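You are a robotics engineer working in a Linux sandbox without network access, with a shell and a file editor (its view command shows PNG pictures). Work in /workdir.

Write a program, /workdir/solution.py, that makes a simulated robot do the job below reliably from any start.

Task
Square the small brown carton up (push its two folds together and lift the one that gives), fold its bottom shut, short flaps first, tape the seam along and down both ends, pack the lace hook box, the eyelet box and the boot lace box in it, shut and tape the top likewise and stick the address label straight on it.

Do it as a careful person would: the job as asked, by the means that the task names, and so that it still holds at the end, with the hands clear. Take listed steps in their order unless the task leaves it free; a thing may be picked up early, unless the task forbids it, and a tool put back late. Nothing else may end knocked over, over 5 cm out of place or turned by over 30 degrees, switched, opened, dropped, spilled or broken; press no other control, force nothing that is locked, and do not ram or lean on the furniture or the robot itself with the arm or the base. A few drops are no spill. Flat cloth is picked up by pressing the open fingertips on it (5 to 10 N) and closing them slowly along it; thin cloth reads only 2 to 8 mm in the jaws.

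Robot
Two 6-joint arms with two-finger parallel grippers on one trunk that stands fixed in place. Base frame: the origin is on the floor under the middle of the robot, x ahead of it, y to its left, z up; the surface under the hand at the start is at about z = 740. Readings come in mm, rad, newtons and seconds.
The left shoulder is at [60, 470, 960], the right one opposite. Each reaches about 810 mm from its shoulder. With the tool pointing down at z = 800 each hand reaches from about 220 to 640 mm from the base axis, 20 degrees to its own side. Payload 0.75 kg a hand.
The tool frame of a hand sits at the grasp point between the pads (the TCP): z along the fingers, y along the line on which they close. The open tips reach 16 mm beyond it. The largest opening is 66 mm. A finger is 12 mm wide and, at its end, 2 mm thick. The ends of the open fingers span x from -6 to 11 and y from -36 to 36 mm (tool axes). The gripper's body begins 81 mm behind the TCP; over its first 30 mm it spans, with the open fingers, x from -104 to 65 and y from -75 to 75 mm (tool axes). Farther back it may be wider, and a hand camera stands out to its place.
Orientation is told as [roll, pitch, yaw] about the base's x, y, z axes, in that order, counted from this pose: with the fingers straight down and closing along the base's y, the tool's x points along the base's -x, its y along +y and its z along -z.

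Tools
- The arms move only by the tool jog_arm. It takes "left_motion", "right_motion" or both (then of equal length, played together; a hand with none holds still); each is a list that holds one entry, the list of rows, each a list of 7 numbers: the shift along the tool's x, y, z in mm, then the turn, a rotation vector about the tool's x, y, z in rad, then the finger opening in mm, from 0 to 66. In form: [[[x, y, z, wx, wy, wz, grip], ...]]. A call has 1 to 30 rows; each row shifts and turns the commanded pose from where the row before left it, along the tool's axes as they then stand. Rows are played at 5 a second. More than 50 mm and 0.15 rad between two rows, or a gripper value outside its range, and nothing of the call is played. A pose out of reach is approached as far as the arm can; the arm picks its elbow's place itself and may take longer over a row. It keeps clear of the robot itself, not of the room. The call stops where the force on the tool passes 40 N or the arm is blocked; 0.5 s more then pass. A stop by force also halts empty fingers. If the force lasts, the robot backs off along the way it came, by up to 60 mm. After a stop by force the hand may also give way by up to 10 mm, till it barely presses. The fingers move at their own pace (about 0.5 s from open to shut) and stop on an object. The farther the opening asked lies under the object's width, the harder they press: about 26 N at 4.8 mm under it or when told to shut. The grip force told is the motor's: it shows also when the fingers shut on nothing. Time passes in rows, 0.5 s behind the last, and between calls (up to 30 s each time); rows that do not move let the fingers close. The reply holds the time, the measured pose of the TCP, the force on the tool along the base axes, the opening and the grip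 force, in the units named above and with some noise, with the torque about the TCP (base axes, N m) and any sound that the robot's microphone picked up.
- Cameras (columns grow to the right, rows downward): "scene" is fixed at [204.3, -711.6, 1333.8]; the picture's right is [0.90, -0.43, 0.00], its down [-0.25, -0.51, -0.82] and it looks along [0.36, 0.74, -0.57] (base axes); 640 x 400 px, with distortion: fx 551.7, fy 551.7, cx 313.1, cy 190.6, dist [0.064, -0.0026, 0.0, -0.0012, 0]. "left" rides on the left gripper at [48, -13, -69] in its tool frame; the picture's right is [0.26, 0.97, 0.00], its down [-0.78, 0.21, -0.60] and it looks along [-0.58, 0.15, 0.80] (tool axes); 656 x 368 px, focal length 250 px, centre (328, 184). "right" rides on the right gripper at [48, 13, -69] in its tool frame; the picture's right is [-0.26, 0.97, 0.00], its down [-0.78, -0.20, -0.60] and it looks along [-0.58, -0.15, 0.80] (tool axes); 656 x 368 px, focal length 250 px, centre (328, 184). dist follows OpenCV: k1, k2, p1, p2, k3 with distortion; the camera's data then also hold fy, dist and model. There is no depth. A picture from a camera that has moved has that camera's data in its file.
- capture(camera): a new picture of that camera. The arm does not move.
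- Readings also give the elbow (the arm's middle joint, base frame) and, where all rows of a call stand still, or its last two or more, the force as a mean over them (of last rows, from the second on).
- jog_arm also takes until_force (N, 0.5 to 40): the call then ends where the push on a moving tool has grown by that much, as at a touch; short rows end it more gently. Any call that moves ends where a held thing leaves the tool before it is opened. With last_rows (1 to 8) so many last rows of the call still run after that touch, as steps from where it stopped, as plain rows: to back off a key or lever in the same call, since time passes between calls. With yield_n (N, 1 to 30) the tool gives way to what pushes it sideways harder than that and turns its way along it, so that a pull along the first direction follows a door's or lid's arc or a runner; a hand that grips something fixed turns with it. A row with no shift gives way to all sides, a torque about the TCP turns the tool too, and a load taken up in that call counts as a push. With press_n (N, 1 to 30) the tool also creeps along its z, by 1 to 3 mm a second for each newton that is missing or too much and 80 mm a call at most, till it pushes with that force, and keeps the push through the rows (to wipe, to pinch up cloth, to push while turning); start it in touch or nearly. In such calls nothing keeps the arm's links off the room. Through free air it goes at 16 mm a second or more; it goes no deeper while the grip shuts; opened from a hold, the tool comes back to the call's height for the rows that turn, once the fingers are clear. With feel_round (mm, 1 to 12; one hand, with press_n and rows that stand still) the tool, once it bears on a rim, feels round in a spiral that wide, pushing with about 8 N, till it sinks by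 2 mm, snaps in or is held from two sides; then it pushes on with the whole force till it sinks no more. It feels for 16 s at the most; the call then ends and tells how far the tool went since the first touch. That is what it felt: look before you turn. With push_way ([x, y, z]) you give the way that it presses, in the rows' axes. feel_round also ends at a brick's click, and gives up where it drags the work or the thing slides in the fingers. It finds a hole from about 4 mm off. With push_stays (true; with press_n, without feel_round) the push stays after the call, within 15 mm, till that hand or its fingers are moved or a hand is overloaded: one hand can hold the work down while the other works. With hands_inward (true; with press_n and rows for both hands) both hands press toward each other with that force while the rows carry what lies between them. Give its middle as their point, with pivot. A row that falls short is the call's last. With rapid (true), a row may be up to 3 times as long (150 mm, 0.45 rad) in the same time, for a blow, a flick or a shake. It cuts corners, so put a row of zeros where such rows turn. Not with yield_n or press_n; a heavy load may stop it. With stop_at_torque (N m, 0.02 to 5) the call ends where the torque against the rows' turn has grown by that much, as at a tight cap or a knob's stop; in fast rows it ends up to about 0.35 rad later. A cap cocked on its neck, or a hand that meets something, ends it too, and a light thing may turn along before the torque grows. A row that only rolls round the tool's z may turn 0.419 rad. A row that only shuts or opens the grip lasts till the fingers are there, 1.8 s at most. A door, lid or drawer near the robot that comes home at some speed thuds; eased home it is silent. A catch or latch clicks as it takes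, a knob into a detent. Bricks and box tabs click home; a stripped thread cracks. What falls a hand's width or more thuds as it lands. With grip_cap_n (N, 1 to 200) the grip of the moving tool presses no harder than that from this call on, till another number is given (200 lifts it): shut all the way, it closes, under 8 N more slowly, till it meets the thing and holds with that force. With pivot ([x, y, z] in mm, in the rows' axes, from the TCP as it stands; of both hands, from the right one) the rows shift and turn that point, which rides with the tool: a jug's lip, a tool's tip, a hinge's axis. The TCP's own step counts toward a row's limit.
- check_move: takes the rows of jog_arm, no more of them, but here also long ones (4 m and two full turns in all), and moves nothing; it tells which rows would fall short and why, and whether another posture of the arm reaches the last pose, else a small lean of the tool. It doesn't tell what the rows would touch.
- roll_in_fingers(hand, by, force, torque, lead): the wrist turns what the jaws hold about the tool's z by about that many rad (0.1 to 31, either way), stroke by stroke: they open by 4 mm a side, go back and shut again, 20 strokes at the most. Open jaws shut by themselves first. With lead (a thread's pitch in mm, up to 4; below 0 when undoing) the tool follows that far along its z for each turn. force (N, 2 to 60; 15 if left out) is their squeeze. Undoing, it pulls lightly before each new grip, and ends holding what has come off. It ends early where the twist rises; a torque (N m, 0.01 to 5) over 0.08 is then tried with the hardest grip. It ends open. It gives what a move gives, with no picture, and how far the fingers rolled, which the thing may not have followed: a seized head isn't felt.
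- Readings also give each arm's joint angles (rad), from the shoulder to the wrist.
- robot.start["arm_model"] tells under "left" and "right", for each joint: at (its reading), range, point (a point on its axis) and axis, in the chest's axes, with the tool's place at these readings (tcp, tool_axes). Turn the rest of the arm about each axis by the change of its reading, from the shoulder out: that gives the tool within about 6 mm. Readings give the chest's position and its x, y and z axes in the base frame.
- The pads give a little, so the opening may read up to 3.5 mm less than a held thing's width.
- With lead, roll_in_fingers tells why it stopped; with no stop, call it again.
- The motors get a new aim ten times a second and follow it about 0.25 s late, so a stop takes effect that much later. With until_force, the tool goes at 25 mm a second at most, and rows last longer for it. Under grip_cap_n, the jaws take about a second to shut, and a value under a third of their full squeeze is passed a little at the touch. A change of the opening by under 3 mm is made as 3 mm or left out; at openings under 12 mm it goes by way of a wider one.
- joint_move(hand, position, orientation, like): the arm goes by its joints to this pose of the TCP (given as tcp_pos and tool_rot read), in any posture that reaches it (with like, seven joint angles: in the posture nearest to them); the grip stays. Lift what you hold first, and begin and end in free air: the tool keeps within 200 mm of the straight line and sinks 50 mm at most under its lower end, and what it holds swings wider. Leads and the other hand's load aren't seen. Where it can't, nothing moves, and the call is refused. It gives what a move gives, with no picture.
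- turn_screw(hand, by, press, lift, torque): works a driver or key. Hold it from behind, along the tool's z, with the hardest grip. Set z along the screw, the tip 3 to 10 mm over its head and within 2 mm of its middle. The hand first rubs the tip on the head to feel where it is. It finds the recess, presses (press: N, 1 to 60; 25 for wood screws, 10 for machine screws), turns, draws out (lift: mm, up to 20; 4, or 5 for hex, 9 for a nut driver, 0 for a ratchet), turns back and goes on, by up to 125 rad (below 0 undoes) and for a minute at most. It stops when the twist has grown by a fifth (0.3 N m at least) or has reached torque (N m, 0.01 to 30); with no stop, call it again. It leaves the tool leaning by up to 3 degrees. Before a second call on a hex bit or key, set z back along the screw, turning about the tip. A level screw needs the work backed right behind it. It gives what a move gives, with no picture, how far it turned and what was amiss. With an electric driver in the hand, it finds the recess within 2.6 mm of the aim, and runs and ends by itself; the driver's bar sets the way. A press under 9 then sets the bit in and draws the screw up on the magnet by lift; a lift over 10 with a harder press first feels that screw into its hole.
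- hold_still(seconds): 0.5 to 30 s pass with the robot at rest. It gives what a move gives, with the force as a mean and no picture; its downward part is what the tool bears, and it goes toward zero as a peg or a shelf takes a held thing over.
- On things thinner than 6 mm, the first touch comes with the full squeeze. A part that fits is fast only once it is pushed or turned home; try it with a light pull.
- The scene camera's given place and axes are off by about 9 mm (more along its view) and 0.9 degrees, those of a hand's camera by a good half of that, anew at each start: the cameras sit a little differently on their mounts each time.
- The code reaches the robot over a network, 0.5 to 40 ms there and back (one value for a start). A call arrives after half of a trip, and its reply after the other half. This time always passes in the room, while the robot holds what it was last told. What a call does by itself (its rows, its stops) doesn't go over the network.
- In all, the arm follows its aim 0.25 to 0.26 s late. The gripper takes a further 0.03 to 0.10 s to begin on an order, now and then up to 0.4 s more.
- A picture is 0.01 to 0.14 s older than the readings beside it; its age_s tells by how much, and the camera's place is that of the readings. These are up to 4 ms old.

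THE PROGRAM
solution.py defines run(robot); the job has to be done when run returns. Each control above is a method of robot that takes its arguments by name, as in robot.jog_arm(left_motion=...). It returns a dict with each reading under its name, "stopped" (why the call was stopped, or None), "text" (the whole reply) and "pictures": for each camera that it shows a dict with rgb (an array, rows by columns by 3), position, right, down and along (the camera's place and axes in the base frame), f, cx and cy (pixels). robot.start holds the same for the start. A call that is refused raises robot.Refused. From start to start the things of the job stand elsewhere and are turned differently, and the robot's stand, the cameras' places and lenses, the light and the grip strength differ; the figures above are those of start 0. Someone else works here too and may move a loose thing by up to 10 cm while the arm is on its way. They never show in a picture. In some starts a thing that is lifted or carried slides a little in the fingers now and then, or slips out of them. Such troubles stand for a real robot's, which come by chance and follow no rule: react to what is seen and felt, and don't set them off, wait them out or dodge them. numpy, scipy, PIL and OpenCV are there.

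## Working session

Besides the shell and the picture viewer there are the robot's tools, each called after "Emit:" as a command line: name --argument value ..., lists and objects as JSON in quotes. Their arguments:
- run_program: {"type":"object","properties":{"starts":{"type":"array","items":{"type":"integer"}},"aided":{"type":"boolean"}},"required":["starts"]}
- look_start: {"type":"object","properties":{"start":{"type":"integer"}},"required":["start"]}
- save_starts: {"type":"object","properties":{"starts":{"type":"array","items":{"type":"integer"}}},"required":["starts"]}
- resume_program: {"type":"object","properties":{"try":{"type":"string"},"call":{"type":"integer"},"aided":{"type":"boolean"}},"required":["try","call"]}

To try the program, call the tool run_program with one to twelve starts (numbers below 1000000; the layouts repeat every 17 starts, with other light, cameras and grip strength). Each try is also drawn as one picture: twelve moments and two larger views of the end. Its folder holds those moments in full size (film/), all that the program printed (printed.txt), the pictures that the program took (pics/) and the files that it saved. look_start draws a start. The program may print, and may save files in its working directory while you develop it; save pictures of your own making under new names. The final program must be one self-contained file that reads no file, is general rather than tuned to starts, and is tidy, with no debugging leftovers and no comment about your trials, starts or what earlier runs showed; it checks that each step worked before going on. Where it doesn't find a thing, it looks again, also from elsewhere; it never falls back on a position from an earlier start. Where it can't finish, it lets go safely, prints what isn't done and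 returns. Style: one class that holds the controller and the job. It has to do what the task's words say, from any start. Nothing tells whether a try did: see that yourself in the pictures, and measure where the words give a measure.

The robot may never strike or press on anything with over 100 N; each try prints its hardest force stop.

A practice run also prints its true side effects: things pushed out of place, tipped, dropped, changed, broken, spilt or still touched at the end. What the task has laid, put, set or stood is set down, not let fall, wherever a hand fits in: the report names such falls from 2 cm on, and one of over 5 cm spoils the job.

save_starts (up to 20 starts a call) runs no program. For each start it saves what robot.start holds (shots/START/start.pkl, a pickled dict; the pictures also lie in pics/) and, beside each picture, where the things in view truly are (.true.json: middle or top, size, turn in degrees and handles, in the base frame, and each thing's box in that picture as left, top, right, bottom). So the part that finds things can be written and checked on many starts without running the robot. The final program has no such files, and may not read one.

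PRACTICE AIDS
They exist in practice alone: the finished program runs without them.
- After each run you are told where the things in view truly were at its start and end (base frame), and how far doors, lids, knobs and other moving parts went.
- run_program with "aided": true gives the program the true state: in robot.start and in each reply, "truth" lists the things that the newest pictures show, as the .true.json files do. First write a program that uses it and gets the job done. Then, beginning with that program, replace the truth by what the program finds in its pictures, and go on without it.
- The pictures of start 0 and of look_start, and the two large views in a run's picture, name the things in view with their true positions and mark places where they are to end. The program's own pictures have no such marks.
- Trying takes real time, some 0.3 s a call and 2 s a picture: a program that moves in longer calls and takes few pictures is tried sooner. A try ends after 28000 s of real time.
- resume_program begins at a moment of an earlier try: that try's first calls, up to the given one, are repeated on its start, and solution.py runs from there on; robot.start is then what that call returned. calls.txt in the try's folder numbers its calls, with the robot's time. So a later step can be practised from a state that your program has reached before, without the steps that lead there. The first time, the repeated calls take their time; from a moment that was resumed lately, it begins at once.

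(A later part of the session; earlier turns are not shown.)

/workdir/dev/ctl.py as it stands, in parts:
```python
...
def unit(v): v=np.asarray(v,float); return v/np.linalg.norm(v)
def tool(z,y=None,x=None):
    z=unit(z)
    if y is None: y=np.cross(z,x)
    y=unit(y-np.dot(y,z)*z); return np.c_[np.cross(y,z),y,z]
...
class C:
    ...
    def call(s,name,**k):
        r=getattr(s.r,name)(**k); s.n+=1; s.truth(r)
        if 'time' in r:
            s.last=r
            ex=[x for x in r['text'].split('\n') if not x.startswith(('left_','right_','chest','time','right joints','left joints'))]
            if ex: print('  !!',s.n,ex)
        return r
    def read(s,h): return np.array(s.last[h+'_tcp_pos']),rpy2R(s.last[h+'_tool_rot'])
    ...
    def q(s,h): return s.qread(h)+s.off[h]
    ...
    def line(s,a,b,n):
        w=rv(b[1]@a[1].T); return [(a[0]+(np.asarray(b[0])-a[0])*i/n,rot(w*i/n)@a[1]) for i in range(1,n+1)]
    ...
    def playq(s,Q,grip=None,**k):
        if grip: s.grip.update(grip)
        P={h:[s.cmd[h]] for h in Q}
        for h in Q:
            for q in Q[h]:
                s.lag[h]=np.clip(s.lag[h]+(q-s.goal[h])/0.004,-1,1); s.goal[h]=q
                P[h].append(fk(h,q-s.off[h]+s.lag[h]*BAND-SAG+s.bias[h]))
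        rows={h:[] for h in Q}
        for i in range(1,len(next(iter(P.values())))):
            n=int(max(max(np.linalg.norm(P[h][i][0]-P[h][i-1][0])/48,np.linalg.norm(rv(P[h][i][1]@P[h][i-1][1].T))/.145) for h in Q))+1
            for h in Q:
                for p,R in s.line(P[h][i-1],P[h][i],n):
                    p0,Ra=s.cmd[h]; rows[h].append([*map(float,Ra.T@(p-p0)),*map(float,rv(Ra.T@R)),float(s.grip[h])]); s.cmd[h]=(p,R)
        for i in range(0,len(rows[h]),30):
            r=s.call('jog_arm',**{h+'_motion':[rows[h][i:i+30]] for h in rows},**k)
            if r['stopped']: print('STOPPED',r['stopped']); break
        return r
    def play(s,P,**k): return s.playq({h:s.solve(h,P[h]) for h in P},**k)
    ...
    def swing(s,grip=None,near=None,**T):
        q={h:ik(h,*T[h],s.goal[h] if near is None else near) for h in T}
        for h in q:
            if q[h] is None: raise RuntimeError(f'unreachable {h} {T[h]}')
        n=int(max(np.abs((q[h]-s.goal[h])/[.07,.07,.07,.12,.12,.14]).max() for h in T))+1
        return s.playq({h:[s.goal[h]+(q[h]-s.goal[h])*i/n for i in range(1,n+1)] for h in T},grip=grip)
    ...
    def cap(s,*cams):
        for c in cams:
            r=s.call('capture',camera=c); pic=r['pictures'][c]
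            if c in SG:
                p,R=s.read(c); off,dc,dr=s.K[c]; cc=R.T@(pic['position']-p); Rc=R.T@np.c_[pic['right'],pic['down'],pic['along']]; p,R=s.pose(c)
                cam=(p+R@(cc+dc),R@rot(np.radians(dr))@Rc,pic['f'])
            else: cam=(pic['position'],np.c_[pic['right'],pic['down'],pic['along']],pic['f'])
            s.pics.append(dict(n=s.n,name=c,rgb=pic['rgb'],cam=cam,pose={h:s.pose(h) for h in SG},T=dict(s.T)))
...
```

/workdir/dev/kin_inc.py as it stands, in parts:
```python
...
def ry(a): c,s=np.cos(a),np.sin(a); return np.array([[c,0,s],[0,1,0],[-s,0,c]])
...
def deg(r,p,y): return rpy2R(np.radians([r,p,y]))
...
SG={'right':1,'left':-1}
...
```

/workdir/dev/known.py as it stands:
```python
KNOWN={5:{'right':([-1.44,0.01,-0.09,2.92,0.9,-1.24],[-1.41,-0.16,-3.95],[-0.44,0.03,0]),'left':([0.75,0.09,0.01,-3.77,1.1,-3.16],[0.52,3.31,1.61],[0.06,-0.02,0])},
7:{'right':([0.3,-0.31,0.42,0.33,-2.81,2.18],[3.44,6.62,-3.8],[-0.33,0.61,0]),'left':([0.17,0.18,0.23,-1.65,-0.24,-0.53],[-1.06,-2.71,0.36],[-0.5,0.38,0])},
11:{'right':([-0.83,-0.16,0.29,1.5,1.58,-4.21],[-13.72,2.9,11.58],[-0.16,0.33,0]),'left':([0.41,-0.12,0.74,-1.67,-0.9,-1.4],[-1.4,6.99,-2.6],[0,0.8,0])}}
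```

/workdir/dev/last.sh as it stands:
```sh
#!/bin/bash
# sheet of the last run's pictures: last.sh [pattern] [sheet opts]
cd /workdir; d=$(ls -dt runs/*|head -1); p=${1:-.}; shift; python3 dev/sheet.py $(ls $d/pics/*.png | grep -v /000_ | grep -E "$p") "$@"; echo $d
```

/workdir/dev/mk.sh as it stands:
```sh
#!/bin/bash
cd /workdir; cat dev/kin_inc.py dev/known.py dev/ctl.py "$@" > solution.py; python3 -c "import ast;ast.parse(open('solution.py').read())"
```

View /workdir/start0/pics/000_scene.png

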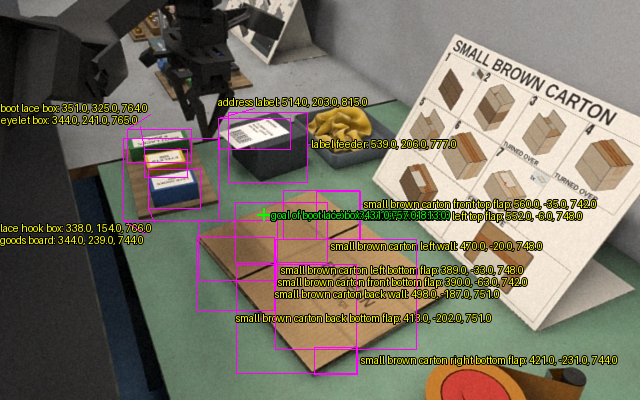

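```bash
cd /workdir; cat dev/e1.py; ls runs/006_start5 runs/006_start5/film runs/006_start5/pics; cat runs/006_start5/printed.txt; python3 - <<'E'
import json
for s in (5,7,11):
    d=json.load(open(f'shots/{s}/pics/000_scene.true.json')) if __import__('os').path.exists(f'shots/{s}/pics/000_scene.true.json') else None
    print(s,json.dumps(d)[:3500] if s==5 else '')
E
```

```text
def job(robot,box):
    s=C(robot,5); box.append(s)
    c=s.T['small brown carton']; a=np.radians(c['yaw']); u=np.array([np.cos(a),np.sin(a),0]); v=np.cross(Z,u); o=np.array([*c['centre'][:2],740.])
    def P(uu,z,vv=0): return o+u*uu+v*vv+Z*z
    def L(uu,z,t): R=tool(u*np.sin(t)-Z*np.cos(t),x=-u*np.cos(t)-Z*np.sin(t)); return P(uu,z)-R[:,2]*16,R
    def Rr(uu,z,t): R=tool(-u*np.sin(t)-Z*np.cos(t),x=-u*np.cos(t)+Z*np.sin(t)); return P(uu,z)-R[:,2]*16,R
    tl=np.radians(40); tr=np.radians(30)
    s.swing(left=L(-115,120,tl),right=Rr(262,120,tr),grip=dict(left=50,right=50))
    s.move(left=L(-115,25,tl),right=Rr(262,25,tr)); s.err('left'); s.err('right'); s.settle('left','right'); s.err('left'); s.err('right')
    s.cap('scene','left','right')
    for z in (12,6,2,-2):
        s.move(left=L(-115,z,tl),right=Rr(262,z,tr),step=4); s.err('left',z); s.err('right',z)
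    s.cap('scene','left','right'); s.save('a')
    for d in (10,20,28):
        s.move(left=L(-115+d/2+2,0,tl),right=Rr(262-d,0,tr),step=4); s.err('left',d); s.err('right',d); s.cap('scene'); s.angles()
    for th in (5,10,20,40,60,90,110):
        t=np.radians(th); s.move(right=Rr(100+134*np.cos(t),134*np.sin(t),tr+min(t/2,0.5)),step=8); s.err('left',th); s.err('right',th); s.cap('scene'); s.angles()
    s.move(right=Rr(200,170,tr+0.5),step=10); s.cap('scene'); s.angles()
    s.call('hold_still',seconds=3); s.cap('scene'); s.angles()
runs/006_start5:
a.pkl
calls.txt
film
film.png
pics
pics.pkl
printed.txt
solution.py

runs/006_start5/film:
00_0s.png
01_5s.png
02_11s.png
03_12s.png
04_15s.png
05_16s.png
06_18s.png
07_19s.png
08_23s.png
09_25s.png
10_32s.png
11_32s.png

runs/006_start5/pics:
000_left.json
000_left.png
000_right.json
000_right.png
000_scene.json
000_scene.png
006_scene.json
006_scene.png
007_left.json
007_left.png
008_right.json
008_right.png
013_scene.json
013_scene.png
014_left.json
014_left.png
015_right.json
015_right.png
017_scene.json
017_scene.png
019_scene.json
019_scene.png
021_scene.json
021_scene.png
023_scene.json
023_scene.png
025_scene.json
025_scene.png
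027_scene.json
027_scene.png
029_scene.json
029_scene.png
031_scene.json
031_scene.png
033_scene.json
033_scene.png
035_scene.json
035_scene.png
037_scene.json
037_scene.png
039_scene.json
039_scene.png
 n2 t5.3 l at [413.2 -31.9 778. ] e [ 1.7 -0.   0.7] [0.2 0.1 0.3] dq [ -1   2  -9 -14   5  19] F [-9.6 11.5  5. ] w 50.0
 n2 t5.3 r at [ 390.2 -423.2  780.7] e [-0.7  3.4  1.9] [ 0.8  0.2 -0.3] dq [ 2 -3  4 16  9 -2] F [-3.3 -1.1  3.9] w 50.0
 n4 t7.0 l at [411.4 -30.6 774.7] e [-0.2  1.3 -2.5] [-0.  0. -0.] dq [ -2   2   5   8  -3 -12] F [  9.6 -10.2  -5.3] w 50.0
 n4 t7.0 r at [ 391.3 -426.   778.4] e [ 0.4  0.6 -0.5] [-0.1  0.1 -0. ] dq [ 3  2 -1  0 -2  4] F [-5.8  2.1  1.7] w 50.0
12 n8 t8.3 l at [411.  -30.5 765.3] e [-0.6  1.4  1.1] [-0.2  0.  -0.1] dq [ -2  -6  11  13   0 -15] F [-10.    9.1   5.3] w 50.0
12 n8 t8.3 r at [ 394.  -426.9  766.5] e [ 3.1 -0.2  0.7] [-0.1 -0.2  0.2] dq [  1   2 -11  -5   3   5] F [-6.2  0.8  5.1] w 50.0
6 n9 t9.3 l at [413.1 -33.3 764.1] e [ 1.6 -1.5  5.9] [-0.6  0.1  0.2] dq [-2 -8 -3  6  5  2] F [-11.7  11.5   8.3] w 50.3
6 n9 t9.3 r at [ 394.1 -427.   760.6] e [ 3.3 -0.3  0.7] [-0.1 -0.2  0.1] dq [  1   2 -10  -5   2   6] F [-6.9  0.3  5.4] w 50.0
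2 n10 t10.2 l at [413.6 -35.  764.2] e [ 2.1 -3.1 10. ] [-1.   0.3  0.6] dq [ -2 -13  -4  11   6   9] F [-10.6   9.9  11. ] w 50.2
2 n10 t10.2 r at [ 393.7 -426.9  756.2] e [ 2.8 -0.3  0.4] [-0.1 -0.2  0. ] dq [ 1  2 -9 -4  1  5] F [-6.3  0.6  5. ] w 50.0
-2 n11 t11.2 l at [414.6 -37.  763.8] e [ 3.  -5.1 13.5] [-1.4  0.4  1. ] dq [ -1 -16  -8  15   6  16] F [-8.3  8.5 11.8] w 50.2
-2 n11 t11.2 r at [ 394.4 -427.3  755.6] e [ 3.6 -0.7  3.8] [ 0.1 -0.5  0.1] dq [-2 -8 -8 -4  7  4] F [-10.4  -0.6  18.6] w 51.0
SAVED a call 14
10 n15 t12.3 l at [414.7 -41.7 762.9] e [ 3.5 -2.8 10.7] [-1.  -0.2  1. ] dq [ -1 -17   2   9  -7  10] F [-7.5  9.4 10. ] w 49.7
10 n15 t12.3 r at [ 396.5 -417.6  756. ] e [ 5.1 -0.9  2.1] [-0.1 -0.6 -0.2] dq [  0  -3 -11  -2   0   4] F [ 8.1 -1.7 -4.6] w 50.0
    {'back wall': 178.0, 'left wall': 2.0, 'left b': 0.0, 'front b': 0.0, 'back b': 0.0, 'right wall': 2.0, 'right b': -0.0, 'left t': 0.0, 'front t': 0.0, 'back t': 0.0, 'right t': -0.0}
    carton [405.0, -157.0, 742.0] -93.0 0
20 n17 t13.5 l at [414.7 -43.6 761.7] e [3.8 0.3 9.5] [-0.4 -0.1  0.5] dq [ -5 -17   2  -6   4  14] F [-12.1  17.1  11.5] w 50.1
20 n17 t13.5 r at [ 396.1 -414.1  755.9] e [ 4.2 -7.4  2.1] [-0.6 -1.  -0.7] dq [-17  -8  -1  -4 -10  -5] F [  7.1 -10.   -1.2] w 50.0
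    {'back wall': 178.0, 'left wall': 2.0, 'left b': 0.0, 'front b': 0.0, 'back b': 0.0, 'right wall': 2.0, 'right b': -0.0, 'left t': 0.0, 'front t': 0.0, 'back t': 0.0, 'right t': -0.0}
    carton [405.0, -157.0, 742.0] -93.0 0
28 n19 t14.6 l at [415.5 -44.  762. ] e [4.8 3.9 9.7] [-0.  -0.2  0.2] dq [-10 -22   9 -13  10   8] F [-14.8  26.2  16.1] w 50.8
28 n19 t14.6 r at [ 398.4 -413.8  756.4] e [  6.  -15.1   2.6] [-1.3 -1.7 -0.9] dq [-34 -13  -1 -16 -18 -12] F [  1.9 -17.9  -0.9] w 50.0
    {'back wall': 178.0, 'left wall': 2.0, 'left b': 0.0, 'front b': 0.1, 'back b': 0.0, 'right wall': 2.0, 'right b': -0.0, 'left t': 0.0, 'front t': 0.0, 'back t': 0.0, 'right t': -0.0}
    carton [406.0, -157.0, 742.0] -93.0 0
5 n21 t15.5 l at [416.5 -43.4 761.9] e [5.7 4.4 9.6] [-0.  -0.2  0.3] dq [-12 -22   8 -13  10   9] F [-10.1  23.   14.4] w 50.8
5 n21 t15.5 r at [ 393.4 -413.1  762.3] e [  1.  -14.4  -2.9] [-1.3 -0.6 -0.3] dq [-32   2  -1 -25 -14 -12] F [  4.5 -16.8  -8.9] w 50.0
    {'back wall': 178.0, 'left wall': 2.0, 'left b': 0.0, 'front b': 0.1, 'back b': 0.0, 'right wall': 2.0, 'right b': -0.0, 'left t': 0.0, 'front t': 0.0, 'back t': 0.0, 'right t': -0.0}
    carton [407.0, -157.0, 743.0] -93.0 1
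10 n23 t16.5 l at [417.4 -43.1 761.9] e [6.7 4.8 9.6] [-0.  -0.3  0.3] dq [-14 -21   6 -14  11   9] F [-10.4  21.8  15.3] w 50.8
10 n23 t16.5 r at [ 393.9 -412.3  773.1] e [  1.6 -14.4  -3.2] [-1.6 -0.8 -0.3] dq [-30   1  -1 -27 -19 -11] F [  4.4 -17.5  -7.2] w 50.0
    {'back wall': 178.0, 'left wall': 2.0, 'left b': 0.0, 'front b': 0.1, 'back b': 0.0, 'right wall': 2.0, 'right b': -0.0, 'left t': 0.0, 'front t': 0.0, 'back t': 0.0, 'right t': -0.0}
    carton [408.0, -156.0, 747.0] -93.0 3
20 n25 t17.6 l at [417.9 -42.4 761.7] e [7.2 5.4 9.5] [ 0.  -0.3  0.2] dq [-15 -21   6 -15  12   7] F [-11.5  22.7  16.8] w 50.8
20 n25 t17.6 r at [ 394.1 -410.2  795.8] e [  1.4 -17.3  -2.3] [-1.8 -1.1 -0.4] dq [-38  -5   1 -31 -18 -16] F [ -0.5 -19.4  -3.8] w 50.0
    {'back wall': 178.0, 'left wall': 2.1, 'left b': 0.0, 'front b': 0.1, 'back b': 0.0, 'right wall': 2.0, 'right b': -0.0, 'left t': 0.0, 'front t': 0.0, 'back t': 0.0, 'right t': -0.0}
    carton [409.0, -155.0, 754.0] -93.0 7
40 n27 t19.3 l at [422.5 -40.  762.4] e [11.8  7.8 10.1] [-0.1 -0.4  0.8] dq [-23 -21   6 -13  10   5] F [-6.4 17.5 11.7] w 49.9
40 n27 t19.3 r at [ 397.  -382.3  839.4] e [  3.2 -10.7   3. ] [-1.1 -1.1 -0.4] dq [-25 -15  -4 -21  -4  -2] F [-0.9 -5.2 -1. ] w 50.0
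    {'back wall': 141.2, 'left wall': 38.8, 'left b': 0.0, 'front b': 0.1, 'back b': -0.0, 'right wall': 38.8, 'right b': -0.0, 'left t': 0.0, 'front t': 0.0, 'back t': 0.0, 'right t': -0.0}
    carton [414.0, -156.0, 743.0] -92.0 1
60 n29 t21.0 l at [422.9 -40.1 761.9] e [12.1  7.8  9.7] [-0.  -0.7  0.7] dq [-22 -21   5 -17   7   5] F [-5.9 19.9 14.8] w 50.2
60 n29 t21.0 r at [ 400.4 -342.9  869.9] e [ 4.8 -5.5  5.5] [-0.  -1.  -0.8] dq [-16 -14  -6  -1   3   2] F [ 4.6 -8.8  3.4] w 49.7
    {'back wall': 117.9, 'left wall': 62.1, 'left b': 0.0, 'front b': 0.1, 'back b': 0.0, 'right wall': 62.1, 'right b': -0.0, 'left t': 0.0, 'front t': 0.0, 'back t': 0.0, 'right t': -0.0}
    carton [414.0, -157.0, 742.0] -93.0 0
90 n31 t23.4 l at [413.  -47.7 760.6] e [2.3 0.2 8.3] [-0.3 -0.1  0.2] dq [ -3 -16   3  -6   6   8] F [-7.1 11.3  8.8] w 50.0
90 n31 t23.4 r at [ 403.4 -273.3  886.3] e [ 4.4 -2.8  4. ] [-0.3 -0.5 -0.4] dq [ -7  -9 -10  -9  -1  13] F [-1.5 -3.  -1.6] w 50.0
    {'back wall': 83.2, 'left wall': 96.8, 'left b': 0.0, 'front b': 0.1, 'back b': 0.0, 'right wall': 96.8, 'right b': -0.0, 'left t': 0.0, 'front t': 0.0, 'back t': 0.0, 'right t': -0.0}
    carton [414.0, -169.0, 742.0] -93.0 0
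110 n33 t25.1 l at [417.4 -45.3 760.4] e [6.7 2.6 8.1] [-0.5  0.1  0.9] dq [-12 -14   2   1   5   8] F [-7.3 17.  10.2] w 49.1
110 n33 t25.1 r at [ 407.8 -237.7  875.3] e [  6.4 -13.    1. ] [-1.   0.1 -1. ] dq [-34  -9  -5 -35  -1  23] F [-13.4 -21.6  11.5] w 50.5
    {'back wall': 65.0, 'left wall': 114.9, 'left b': 0.8, 'front b': 0.1, 'back b': 0.0, 'right wall': 114.9, 'right b': -0.0, 'left t': 0.0, 'front t': 0.0, 'back t': 0.0, 'right t': -0.0}
    carton [416.0, -174.0, 743.0] -94.0 1
    {'back wall': 124.0, 'left wall': 56.0, 'left b': 0.8, 'front b': 0.1, 'back b': 0.0, 'right wall': 56.0, 'right b': -0.0, 'left t': 0.0, 'front t': 0.0, 'back t': 0.0, 'right t': -0.0}
    carton [412.0, -170.0, 742.0] -93.0 0
    {'back wall': 124.0, 'left wall': 56.0, 'left b': 0.8, 'front b': 0.1, 'back b': 0.0, 'right wall': 56.0, 'right b': -0.0, 'left t': 0.0, 'front t': 0.0, 'back t': 0.0, 'right t': -0.0}
    carton [412.0, -170.0, 742.0] -93.0 0
5 {"time_s": 0.0, "things": [{"name": "small brown carton", "centre": [405.0, -157.0, 742.0], "size": [200.0, 101.0, 4.0], "yaw": -93.0, "tilt": 0, "foot_top_z": [740.0, 743.0]}, {"name": "lace hook box", "centre": [316.0, 203.0, 766.0], "size": [50.0, 80.0, 35.0], "yaw": -86.0, "tilt": 0, "foot_top_z": [749.0, 784.0], "box": [133, 126, 184, 164]}, {"name": "small brown carton inside", "top": [361.0, -155.0, 813.0], "size": [188.0, 128.0], "yaw": -93.0}, {"name": "eyelet box", "centre": [321.0, 117.0, 765.0], "size": [50.0, 70.0, 32.0], "yaw": -86.0, "tilt": 0, "foot_top_z": [749.0, 781.0], "box": [152, 147, 200, 182]}, {"name": "boot lace box", "centre": [327.0, 33.0, 764.0], "size": [44.0, 115.0, 30.0], "yaw": -86.0, "tilt": 0, "foot_top_z": [749.0, 779.0], "box": [158, 164, 231, 210]}, {"name": "address label", "centre": [461.0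, 171.0, 815.0], "size": [76.0, 114.0, 0.0], "yaw": -101.0, "tilt": 0, "foot_top_z": [814.0, 816.0], "box": [200, 100, 266, 126]}, {"name": "small brown carton back wall", "centre": [398.0, -297.0, 751.0], "moves": "turns", "axis": [-1.0, 0.05, 0.0], "pivot": [393.0, -397.0, 749.0], "now": 178.0, "shut_open": [90.0, 0.0], "box": [266, 243, 400, 364]}, {"name": "small brown carton left wall", "centre": [407.0, -127.0, 748.0], "moves": "turns", "axis": [-1.0, 0.05, 0.0], "pivot": [403.0, -197.0, 749.0], "now": 2.0, "shut_open": [90.0, 0.0], "box": [235, 200, 324, 262]}, {"name": "small brown carton left bottom flap", "centre": [325.0, -122.0, 748.0], "handles": [[296.0, -143.0, 749.0]], "moves": "turns", "axis": [-0.05, -1.0, 0.03], "pivot": [360.0, -124.0, 748.0], "now": 0.0, "shut_open": [90.0, 0.0], "box": [195, 215, 268, 277]}, {"name": "small brown carton front bottom flap", "centre": [319.0, -152.0, 742.0], "handles": [[294.0, -119.0, 742.0]], "moves": "turns", "axis": [0.05, 1.0, 0.0], "pivot": [355.0, -154.0, 742.0], "now": 0.0, "shut_open": [90.0, 0.0], "box": [194, 229, 265, 310]}, {"name": "small brown carton back bottom flap", "centre": [312.0, -292.0, 751.0], "handles": [[283.0, -323.0, 751.0]], "moves": "turns", "axis": [-0.05, -1.0, 0.0], "pivot": [347.0, -294.0, 751.0], "now": 0.0, "shut_open": [90.0, 0.0], "box": [221, 264, 329, 384]}, {"name": "small brown carton right wall", "centre": [396.0, -327.0, 744.0], "moves": "turns", "axis": [-1.0, 0.05, 0.0], "pivot": [400.0, -257.0, 743.0], "now": 2.0, "shut_open": [90.0, 0.0], "box": [333, 335, 398, 364]}, {"name": "small brown carton right bottom flap", "centre": [314.0, -322.0, 744.0], "handles": [[288.0, -299.0, 743.0]], "moves": "turns", "axis": [0.05, 1.0, -0.03], "pivot": [350.0, -324.0, 744.0], "now":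 -0.0, "shut_open": [90.0, 0.0], "box": [279, 362, 330, 385]}, {"name": "small brown carton left top flap", "centre": [489.0, -131.0, 748.0], "handles": [[517.0, -133.0, 748.0]], "moves": "turns", "axis": [0.05, 1.0, -0.03], "pivot": [454.0, -129.0, 748.0], "now": 0.0, "shut_open": [90.0, 0.0], "box": [288, 190, 362, 244]}, {"name": "small brown carton front top flap", "centre": [492.0, -162.0, 742.0], "handles": [[519.0, -163.0, 742.0]], "moves": "turns", "axis": [-0.05, -1.0, 0.0], "pivot": [456.0, -160.0, 742.0], "now": 0.0, "shut_open": [90.0, 0.0], "box": [325, 191, 363, 244]}, {"name": "small brown carton back top flap", "centre": [484.0, -301.0, 751.0], "handles": [[511.0, -303.0, 751.0]], "moves": "turns", "axis": [0.05, 1.0, 0.0], "pivot": [449.0, -299.0, 751.0], "now": 0.0, "shut_open": [90.0, 0.0], "box": [327, 231, 442, 332]}]}
7 
11 
```

```bash
cd /workdir; python3 - <<'E'
s=open('dev/ctl.py').read()
s=s.replace("""            ex=[x for x in r['text'].split('\\n') if not x.startswith(('left_','right_','chest','time','right joints','left joints'))]
            if ex: print('  !!',s.n,ex)""","""            ex=[x for x in r['text'].split('\\n') if not x.startswith(('left_','right_','chest','time','right joints','left joints','stops so far','Stops so far'))]
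            if ex: print('  !!',s.n,[x[:230] for x in ex])""")
s=s.replace("""            if r['stopped']: print('STOPPED',r['stopped']); break
        return r""","""            if r['stopped'] or 'out of reach' in r['text']:
                for h in (SG if 'measured one' in r['text'] else rows): s.sync(h)
                if 'until_force' not in k and not s.lenient: raise RuntimeError('STOPPED '+str(r['stopped']))
                break
        return r
    lenient=False
    def sync(s,h):
        s.cmd[h]=s.read(h); s.goal[h]=s.q(h); s.lag[h]=np.zeros(6); s.bias[h]=np.zeros(6)""")
open('dev/ctl.py','w').write(s)
E
grep -n "STOPPED\|!!" runs/007_start5/printed.txt | cut -c1-700; cat dev/an4.py | head -50; python3 - <<'E'
import json,glob
for s in range(17):
    for f in sorted(glob.glob(f'/workdir/shots/{s}/pics/*.true.json'))[:3]:
        d=json.load(open(f))
        g=[t for t in d['things'] if 'gun' in t['name']]
        if g: print(s,g[0]); break
E
```

```text
7:  !! 11 ['stops so far: 1, the hardest at 40 N', 'stopped in row 5 (left hand): the force on the tool passed its limit at 40 N (the readings are from after the stop); the commanded pose is now the measured one']
8:STOPPED stopped in row 5 (left hand): the force on the tool passed its limit at 40 N (the readings are from after the stop); the commanded pose is now the measured one
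9:  !! 12 ['stops so far: 1, the hardest at 40 N']
14:  !! 14 ['stops so far: 1, the hardest at 40 N']
19:  !! 16 ['stops so far: 1, the hardest at 40 N']
24:  !! 18 ['stops so far: 1, the hardest at 40 N']
25:  !! 19 ['stops so far: 1, the hardest at 40 N']
29:  !! 21 ['stops so far: 2, the hardest at 40 N', 'stopped in row 6 (right hand): the force on the tool passed its limit at 40 N (the readings are from after the stop); the commanded pose is now the measured one']
30:STOPPED stopped in row 6 (right hand): the force on the tool passed its limit at 40 N (the readings are from after the stop); the commanded pose is now the measured one
34:  !! 23 ['stops so far: 3, the hardest at 40 N', 'stopped in row 15 (right hand): the force on the tool passed its limit at 40 N (the readings are from after the stop); the commanded pose is now the measured one']
35:STOPPED stopped in row 15 (right hand): the force on the tool passed its limit at 40 N (the readings are from after the stop); the commanded pose is now the measured one
38:  !! 25 ['stops so far: 4, the hardest at 40 N', 'stopped in row 3 (right hand): the force on the tool passed its limit at 40 N (the readings are from after the stop); the commanded pose is now the measured one']
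39:STOPPED stopped in row 3 (right hand): the force on the tool passed its limit at 40 N (the readings are from after the stop); the commanded pose is now the measured one
43:  !! 27 ['stops so far: 4, the hardest at 40 N']
46:  !! 29 ['right hand out of reach, approached as far as the arm can: row 3 (row 3: joint 2 at its end (1 is at the shoulder); short by 41.0 mm and 0.0 rad)', 'stops so far: 5, the hardest at 44 N', 'stopped in row 4 (right hand): the force on the tool passed its limit at 44 N (the readings are from after the stop); the commanded pose is now the measured one']
47:STOPPED stopped in row 4 (right hand): the force on the tool passed its limit at 44 N (the readings are from after the stop); the commanded pose is now the measured one
51:  !! 31 ['right hand out of reach, approached as far as the arm can: row 9 (row 9: joint 2 at its end (1 is at the shoulder); short by 8.0 mm and 0.0 rad)', 'stops so far: 5, the hardest at 44 N']
54:  !! 33 ['right hand out of reach, approached as far as the arm can: row 1 (row 1: joint 2 at its end (1 is at the shoulder); short by 38.0 mm and 0.017 rad)', 'stops so far: 5, the hardest at 44 N']
55:  !! 34 ['stops so far: 5, the hardest at 44 N']
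59:  !! 36 ['stops so far: 6, the hardest at 44 N', 'stopped in row 2 (right hand): the force on the tool passed its limit at 40 N (the readings are from after the stop); the commanded pose is now the measured one']
60:STOPPED stopped in row 2 (right hand): the force on the tool passed its limit at 40 N (the readings are from after the stop); the commanded pose is now the measured one
import pickle,sys,numpy as np,cv2
sys.path.insert(0,'dev')
from kin import *
from known import KNOWN
def truecam(l,K):
    h=l['cam']; off,dc,dr=K[h]; pic=l['pic']
    q=ik(h,l['last'][h+'_tcp_pos'],rpy2R(l['last'][h+'_tool_rot']),q6(l['last'][h+'_joint angles'])); p,R=fk(h,q)
    c=R.T@(pic['position']-p); Rc=R.T@np.c_[pic['right'],pic['down'],pic['along']]
    p,R=fk(h,q+np.radians(off)); return p+R@(c+dc),R@Rot.from_rotvec(np.radians(dr)).as_matrix()@Rc,pic['f']
def ortho(rgb,cam,x0,x1,y0,y1,z,s):
    c,R,f=cam; X,Y=np.meshgrid(np.arange(x1,x0,-1/s),np.arange(y1,y0,-1/s),indexing='ij'); d=(np.stack([X,Y,0*X+z],-1)-c)@R
    u=(d[...,0]/d[...,2]*f+328).astype('f'); v=(d[...,1]/d[...,2]*f+184).astype('f'); u[d[...,2]<1]=-9
    im=cv2.remap(rgb,u,v,cv2.INTER_CUBIC)
    for x in range(int(np.ceil(x0/50))*50,x1,50): cv2.line(im,(0,int((x1-x)*s)),(im.shape[1],int((x1-x)*s)),(255,255,255),1); cv2.putText(im,str(x),(0,int((x1-x)*s)-2),0,0.4,(255,255,0))
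    for y in range(int(np.ceil(y0/50))*50,y1,50): cv2.line(im,(int((y1-y)*s),0),(int((y1-y)*s),im.shape[0]),(255,255,255),1); cv2.putText(im,str(y),(int((y1-y)*s)+2,12),0,0.4,(255,255,0))
    return im
if __name__=='__main__':
    D=pickle.load(open(f'runs/005_start5/log.pkl','rb')); L=[l for l in D['log'] if l.get('cam')=='right']
    ims=[ortho(L[i]['pic']['rgb'],truecam(L[i],KNOWN[5]),100,950,-900,300,740,0.55) for i in (2,3,5,7,13,17)]
    cv2.imwrite('tmp/v.png',np.vstack([np.hstack(ims[:3]),np.hstack(ims[3:])])[...,::-1])
```

```bash
cd /workdir; python3 - <<'E'
import pickle
for st in (5,7,11):
    D=pickle.load(open(f'runs/005_start{st}/log.pkl','rb'))
    seen={}
    for l in D['log']:
        for t in l.get('truth',[]) or []:
            if 'carton' not in t['name'] or 'leaflet' in t['name']: seen[t['name']]=t
    if not seen: print(D.keys(), D['log'][1].keys())
    for k,v in seen.items(): print(st,{a:b for a,b in v.items() if a!='box'})
E
cat > dev/e3.py <<'E'
def job(robot,box):
    s=C(robot,5); box.append(s)
    def look(at,frm,x):
        z=unit(np.subtract(at,frm)); R=tool(z,x=x)@ry(0.63); 
        s.swing(right=(np.array(frm)-R@[48,13,-69],R)); s.cap('right')
    s.swing(right=([430,-520,900],deg(0,0,0))); s.cap('right','scene'); print(s.T.get('red tape gun'))
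    for p,r in (([520,-530,860],(0,10,0)),([420,-530,850],(0,20,0)),([330,-530,850],(0,20,0)),([540,-620,830],(35,10,0)),([540,-460,840],(-30,10,0)),([560,-530,840],(0,0,90)),([540,-560,830],(0,25,-90)),([430,-560,830],(0,0,-90)),([430,-500,840],(0,0,90))):
        try: s.swing(right=(p,deg(*r))); s.cap('right')
        except RuntimeError as e: print(e)
E
dev/mk.sh dev/e3.py
```

```text
dict_keys(['log', 'truth']) dict_keys(['h', 'q0', 'qc', 'qm', 'f', 't', 'pose'])
dict_keys(['log', 'truth']) dict_keys(['h', 'q0', 'qc', 'qm', 'f', 't', 'pose'])
dict_keys(['log', 'truth']) dict_keys(['h', 'q0', 'qc', 'qm', 'f', 't', 'pose'])
```

Emit:
run_program --starts '[5]' --aided true

```text
start 5: the program ran to its end; ended at 36 s after 22 calls; force stops 0; side effects: none; picture: runs/008_start5/film.png
truly, at the start (base frame, mm): small brown carton middle [405.0, -157.0, 742.0], turned -93.0 degrees; lace hook box middle [316.0, 203.0, 766.0], turned -86.0 degrees; small brown carton inside top [361.0, -155.0, 813.0], turned -93.0 degrees; eyelet box middle [321.0, 117.0, 765.0], turned -86.0 degrees; boot lace box middle [327.0, 33.0, 764.0], turned -86.0 degrees; address label middle [461.0, 171.0, 815.0], turned -101.0 degrees; small brown carton back wall middle [398.0, -297.0, 751.0], turned to 178.0 degrees (shut 90.0, open 0.0); small brown carton left wall middle [407.0, -127.0, 748.0], turned to 2.0 degrees (shut 90.0, open 0.0); small brown carton left bottom flap middle [325.0, -122.0, 748.0], turned to 0.0 degrees (shut 90.0, open 0.0); small brown carton front bottom flap middle [319.0, -152.0, 742.0], turned to 0.0 degrees (shut 90.0, open 0.0); small brown carton back bottom flap middle [312.0, -292.0, 751.0], turned to 0.0 degrees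 (shut 90.0, open 0.0); small brown carton right wall middle [396.0, -327.0, 744.0], turned to 2.0 degrees (shut 90.0, open 0.0); small brown carton right bottom flap middle [314.0, -322.0, 744.0], turned to -0.0 degrees (shut 90.0, open 0.0); small brown carton left top flap middle [489.0, -131.0, 748.0], turned to 0.0 degrees (shut 90.0, open 0.0); small brown carton front top flap middle [492.0, -162.0, 742.0], turned to 0.0 degrees (shut 90.0, open 0.0); small brown carton back top flap middle [484.0, -301.0, 751.0], turned to 0.0 degrees (shut 90.0, open 0.0)
truly, at the end (base frame, mm): small brown carton middle [405.0, -157.0, 742.0], turned -93.0 degrees; lace hook box middle [316.0, 203.0, 766.0], turned -86.0 degrees; small brown carton inside top [361.0, -155.0, 813.0], turned -93.0 degrees; eyelet box middle [321.0, 117.0, 765.0], turned -86.0 degrees; boot lace box middle [327.0, 33.0, 764.0], turned -86.0 degrees; address label middle [461.0, 171.0, 815.0], turned -101.0 degrees; red tape gun middle [471.0, -511.0, 769.0], turned 6.0 degrees; small brown carton right top flap middle [479.0, -331.0, 744.0], turned to -0.0 degrees (shut 90.0, open 0.0); small brown carton right wall middle [396.0, -327.0, 744.0], turned to 2.0 degrees (shut 90.0, open 0.0); small brown carton back top flap middle [484.0, -301.0, 751.0], turned to 0.0 degrees (shut 90.0, open 0.0); small brown carton back wall middle [398.0, -297.0, 751.0], turned to 178.0 degrees (shut 90.0, open 0.0); small brown carton right bottom flap middle [314.0, -322.0, 744.0], turned to -0.0 degrees (shut 90.0, open 0.0); small brown carton back bottom flap middle [312.0, -292.0, 751.0], turned to 0.0 degrees (shut 90.0, open 0.0); goods board middle [321.0, 119.0, 744.0], turned -86.0 degrees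; small brown carton front top flap middle [492.0, -162.0, 742.0], turned to 0.0 degrees (shut 90.0, open 0.0); label feeder middle [486.0, 167.0, 777.0], turned -101.0 degrees
truly, parts that move: small brown carton back wall turns from 90 (shut) to 0 (open) degrees: 178 at the start, 178 to 178 on the way, 178 at the end; small brown carton left wall turns from 90 (shut) to 0 (open) degrees: 2 at the start, 2 to 2 on the way, 2 at the end; small brown carton left bottom flap turns from 90 (shut) to 0 (open) degrees: 0 at the start, 0 to 0 on the way, 0 at the end; small brown carton front bottom flap turns from 90 (shut) to 0 (open) degrees: 0 at the start, 0 to 0 on the way, 0 at the end; small brown carton back bottom flap turns from 90 (shut) to 0 (open) degrees: 0 at the start, 0 to 0 on the way, 0 at the end; small brown carton right wall turns from 90 (shut) to 0 (open) degrees: 2 at the start, 2 to 2 on the way, 2 at the end; small brown carton right bottom flap turns from 90 (shut) to 0 (open) degrees: -0 at the start, -0 to -0 on the way, -0 at the end; small brown carton left top flap turns from 90 (shut) to 0 (open) degrees: 0 at the start, 0 to 0 on the way, 0 at the end
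{'name': 'red tape gun', 'centre': [472.0, -548.0, 769.0], 'size': [307.0, 125.0, 58.0], 'yaw': -10.0, 'tilt': 0, 'foot_top_z': [740.0, 798.0], 'handles': [[377.0, -549.0, 769.0]]}
```

```bash
cd /workdir; dev/last.sh right -c 2 -s 1; sed -n 1,40p dev/sheet.py
```

```text
runs/008_start5
import sys,glob
from PIL import Image, ImageDraw
def sheet(files,out,cols=3,scale=1.0,crop=None):
    ims=[Image.open(f).convert('RGB') for f in files]
    if crop: ims=[im.crop(crop) for im in ims]
    ims=[im.resize((int(im.width*scale),int(im.height*scale)),Image.LANCZOS) for im in ims]
    w=max(i.width for i in ims);h=max(i.height for i in ims)
    rows=(len(ims)+cols-1)//cols
    W=Image.new('RGB',(w*min(cols,len(ims)),h*rows))
    for j,(im,f) in enumerate(zip(ims,files)):
        d=ImageDraw.Draw(im); t=f.split('/')[-1]; d.rectangle([0,0,7*len(t),12],fill=(0,0,0)); d.text((2,0),t,fill=(255,255,0))
        W.paste(im,((j%cols)*w,(j//cols)*h))
    W.save(out)
if __name__=='__main__':
    import argparse
    a=argparse.ArgumentParser(); a.add_argument('files',nargs='+'); a.add_argument('-c',type=int,default=3); a.add_argument('-s',type=float,default=1.0); a.add_argument('-o',default='/workdir/tmp/v.png'); a.add_argument('--crop',type=int,nargs=4)
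    a=a.parse_args(); sheet(a.files,a.o,a.c,a.s,a.crop)
```

View /workdir/tmp/v.png

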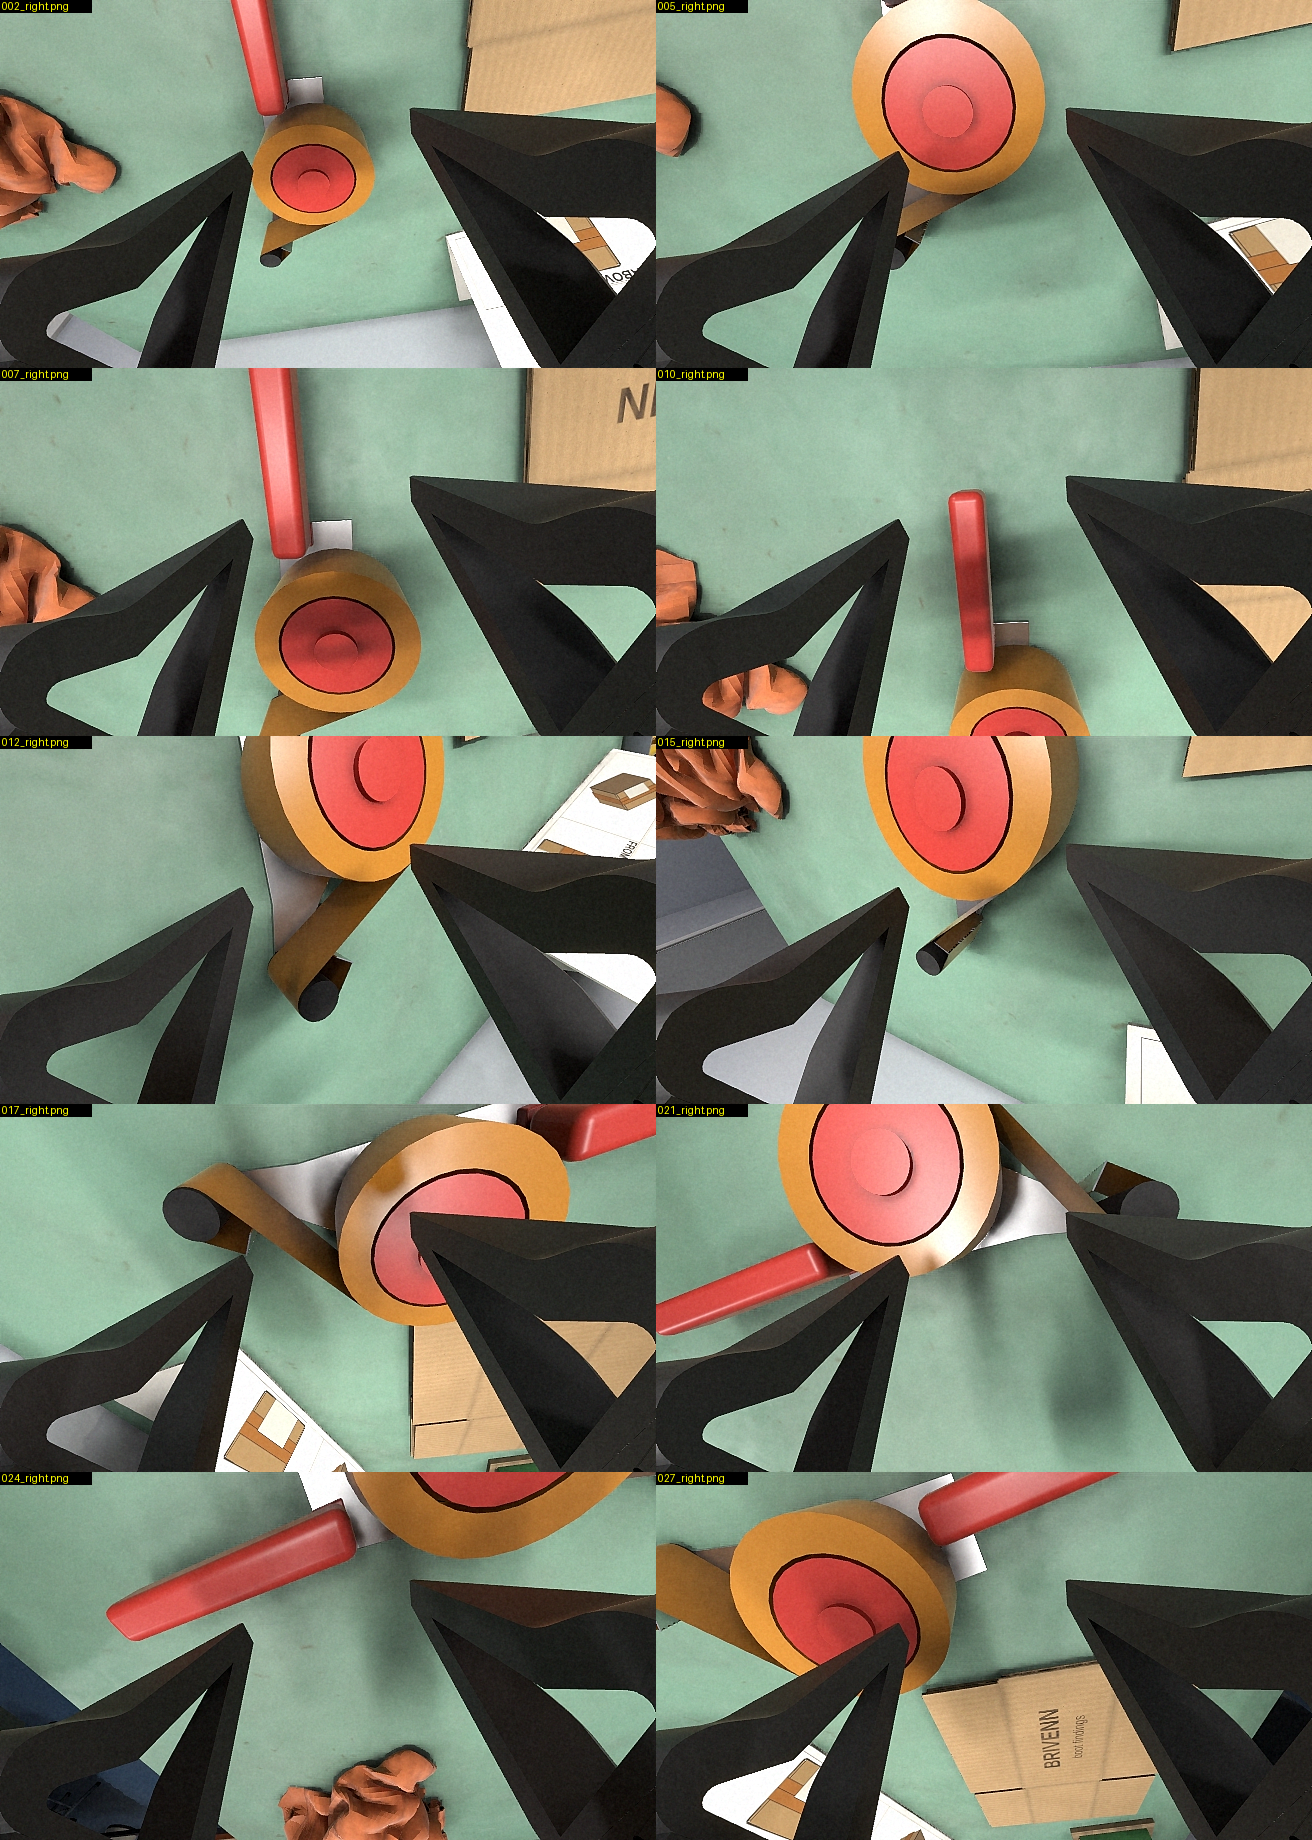

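```bash
cd /workdir; cat > dev/og.py <<'E'
import pickle,sys,numpy as np,cv2
def ortho(rgb,cam,o,ex,ey,xr,yr,s,grid=20):
    c,R,f=cam; X,Y=np.meshgrid(np.arange(xr[0],xr[1],1/s),np.arange(yr[1],yr[0],-1/s)); d=(np.asarray(o)+X[...,None]*ex+Y[...,None]*ey-c)@R
    cx,cy=(328,184) if rgb.shape[1]==656 else (313,190)
    u=(d[...,0]/d[...,2]*f+cx-.5).astype('f'); v=(d[...,1]/d[...,2]*f+cy-.5).astype('f'); u[d[...,2]<1]=-9
    im=cv2.remap(rgb,u,v,cv2.INTER_CUBIC); ov=im.copy()
    for x in range(int(np.ceil(xr[0]/grid))*grid,xr[1],grid): X=int((x-xr[0])*s); cv2.line(ov,(X,0),(X,im.shape[0]),(255,255,255),1); cv2.putText(im,str(x),(X+1,10),0,0.33,(255,255,0))
    for y in range(int(np.ceil(yr[0]/grid))*grid,yr[1],grid): Y=int((yr[1]-y)*s); cv2.line(ov,(0,Y),(im.shape[1],Y),(255,255,255),1); cv2.putText(im,str(y),(0,Y-1),0,0.33,(255,255,0))
    return cv2.addWeighted(im,0.75,ov,0.25,0)
E
python3 - <<'E'
import sys; sys.path.insert(0,'/workdir/dev')
from og import *
P=[p for p in pickle.load(open('/workdir/runs/008_start5/pics.pkl','rb')) if p['name']=='right']
a=np.radians(-10); ex=np.array([np.cos(a),np.sin(a),0]); ey=np.array([-np.sin(a),np.cos(a),0])
ims=[ortho(P[i]['rgb'],P[i]['cam'],[472,-548,z],ex,ey,(-170,170),(-80,80),2) for i,z in ((0,795),(3,783),(4,794),(5,794),(6,794),(6,743),(4,743),(7,743))]
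cv2.imwrite('/workdir/tmp/v.png',np.vstack([np.hstack(ims[i:i+2]) for i in range(0,8,2)])[...,::-1])
E
```

```text
(no output)
```

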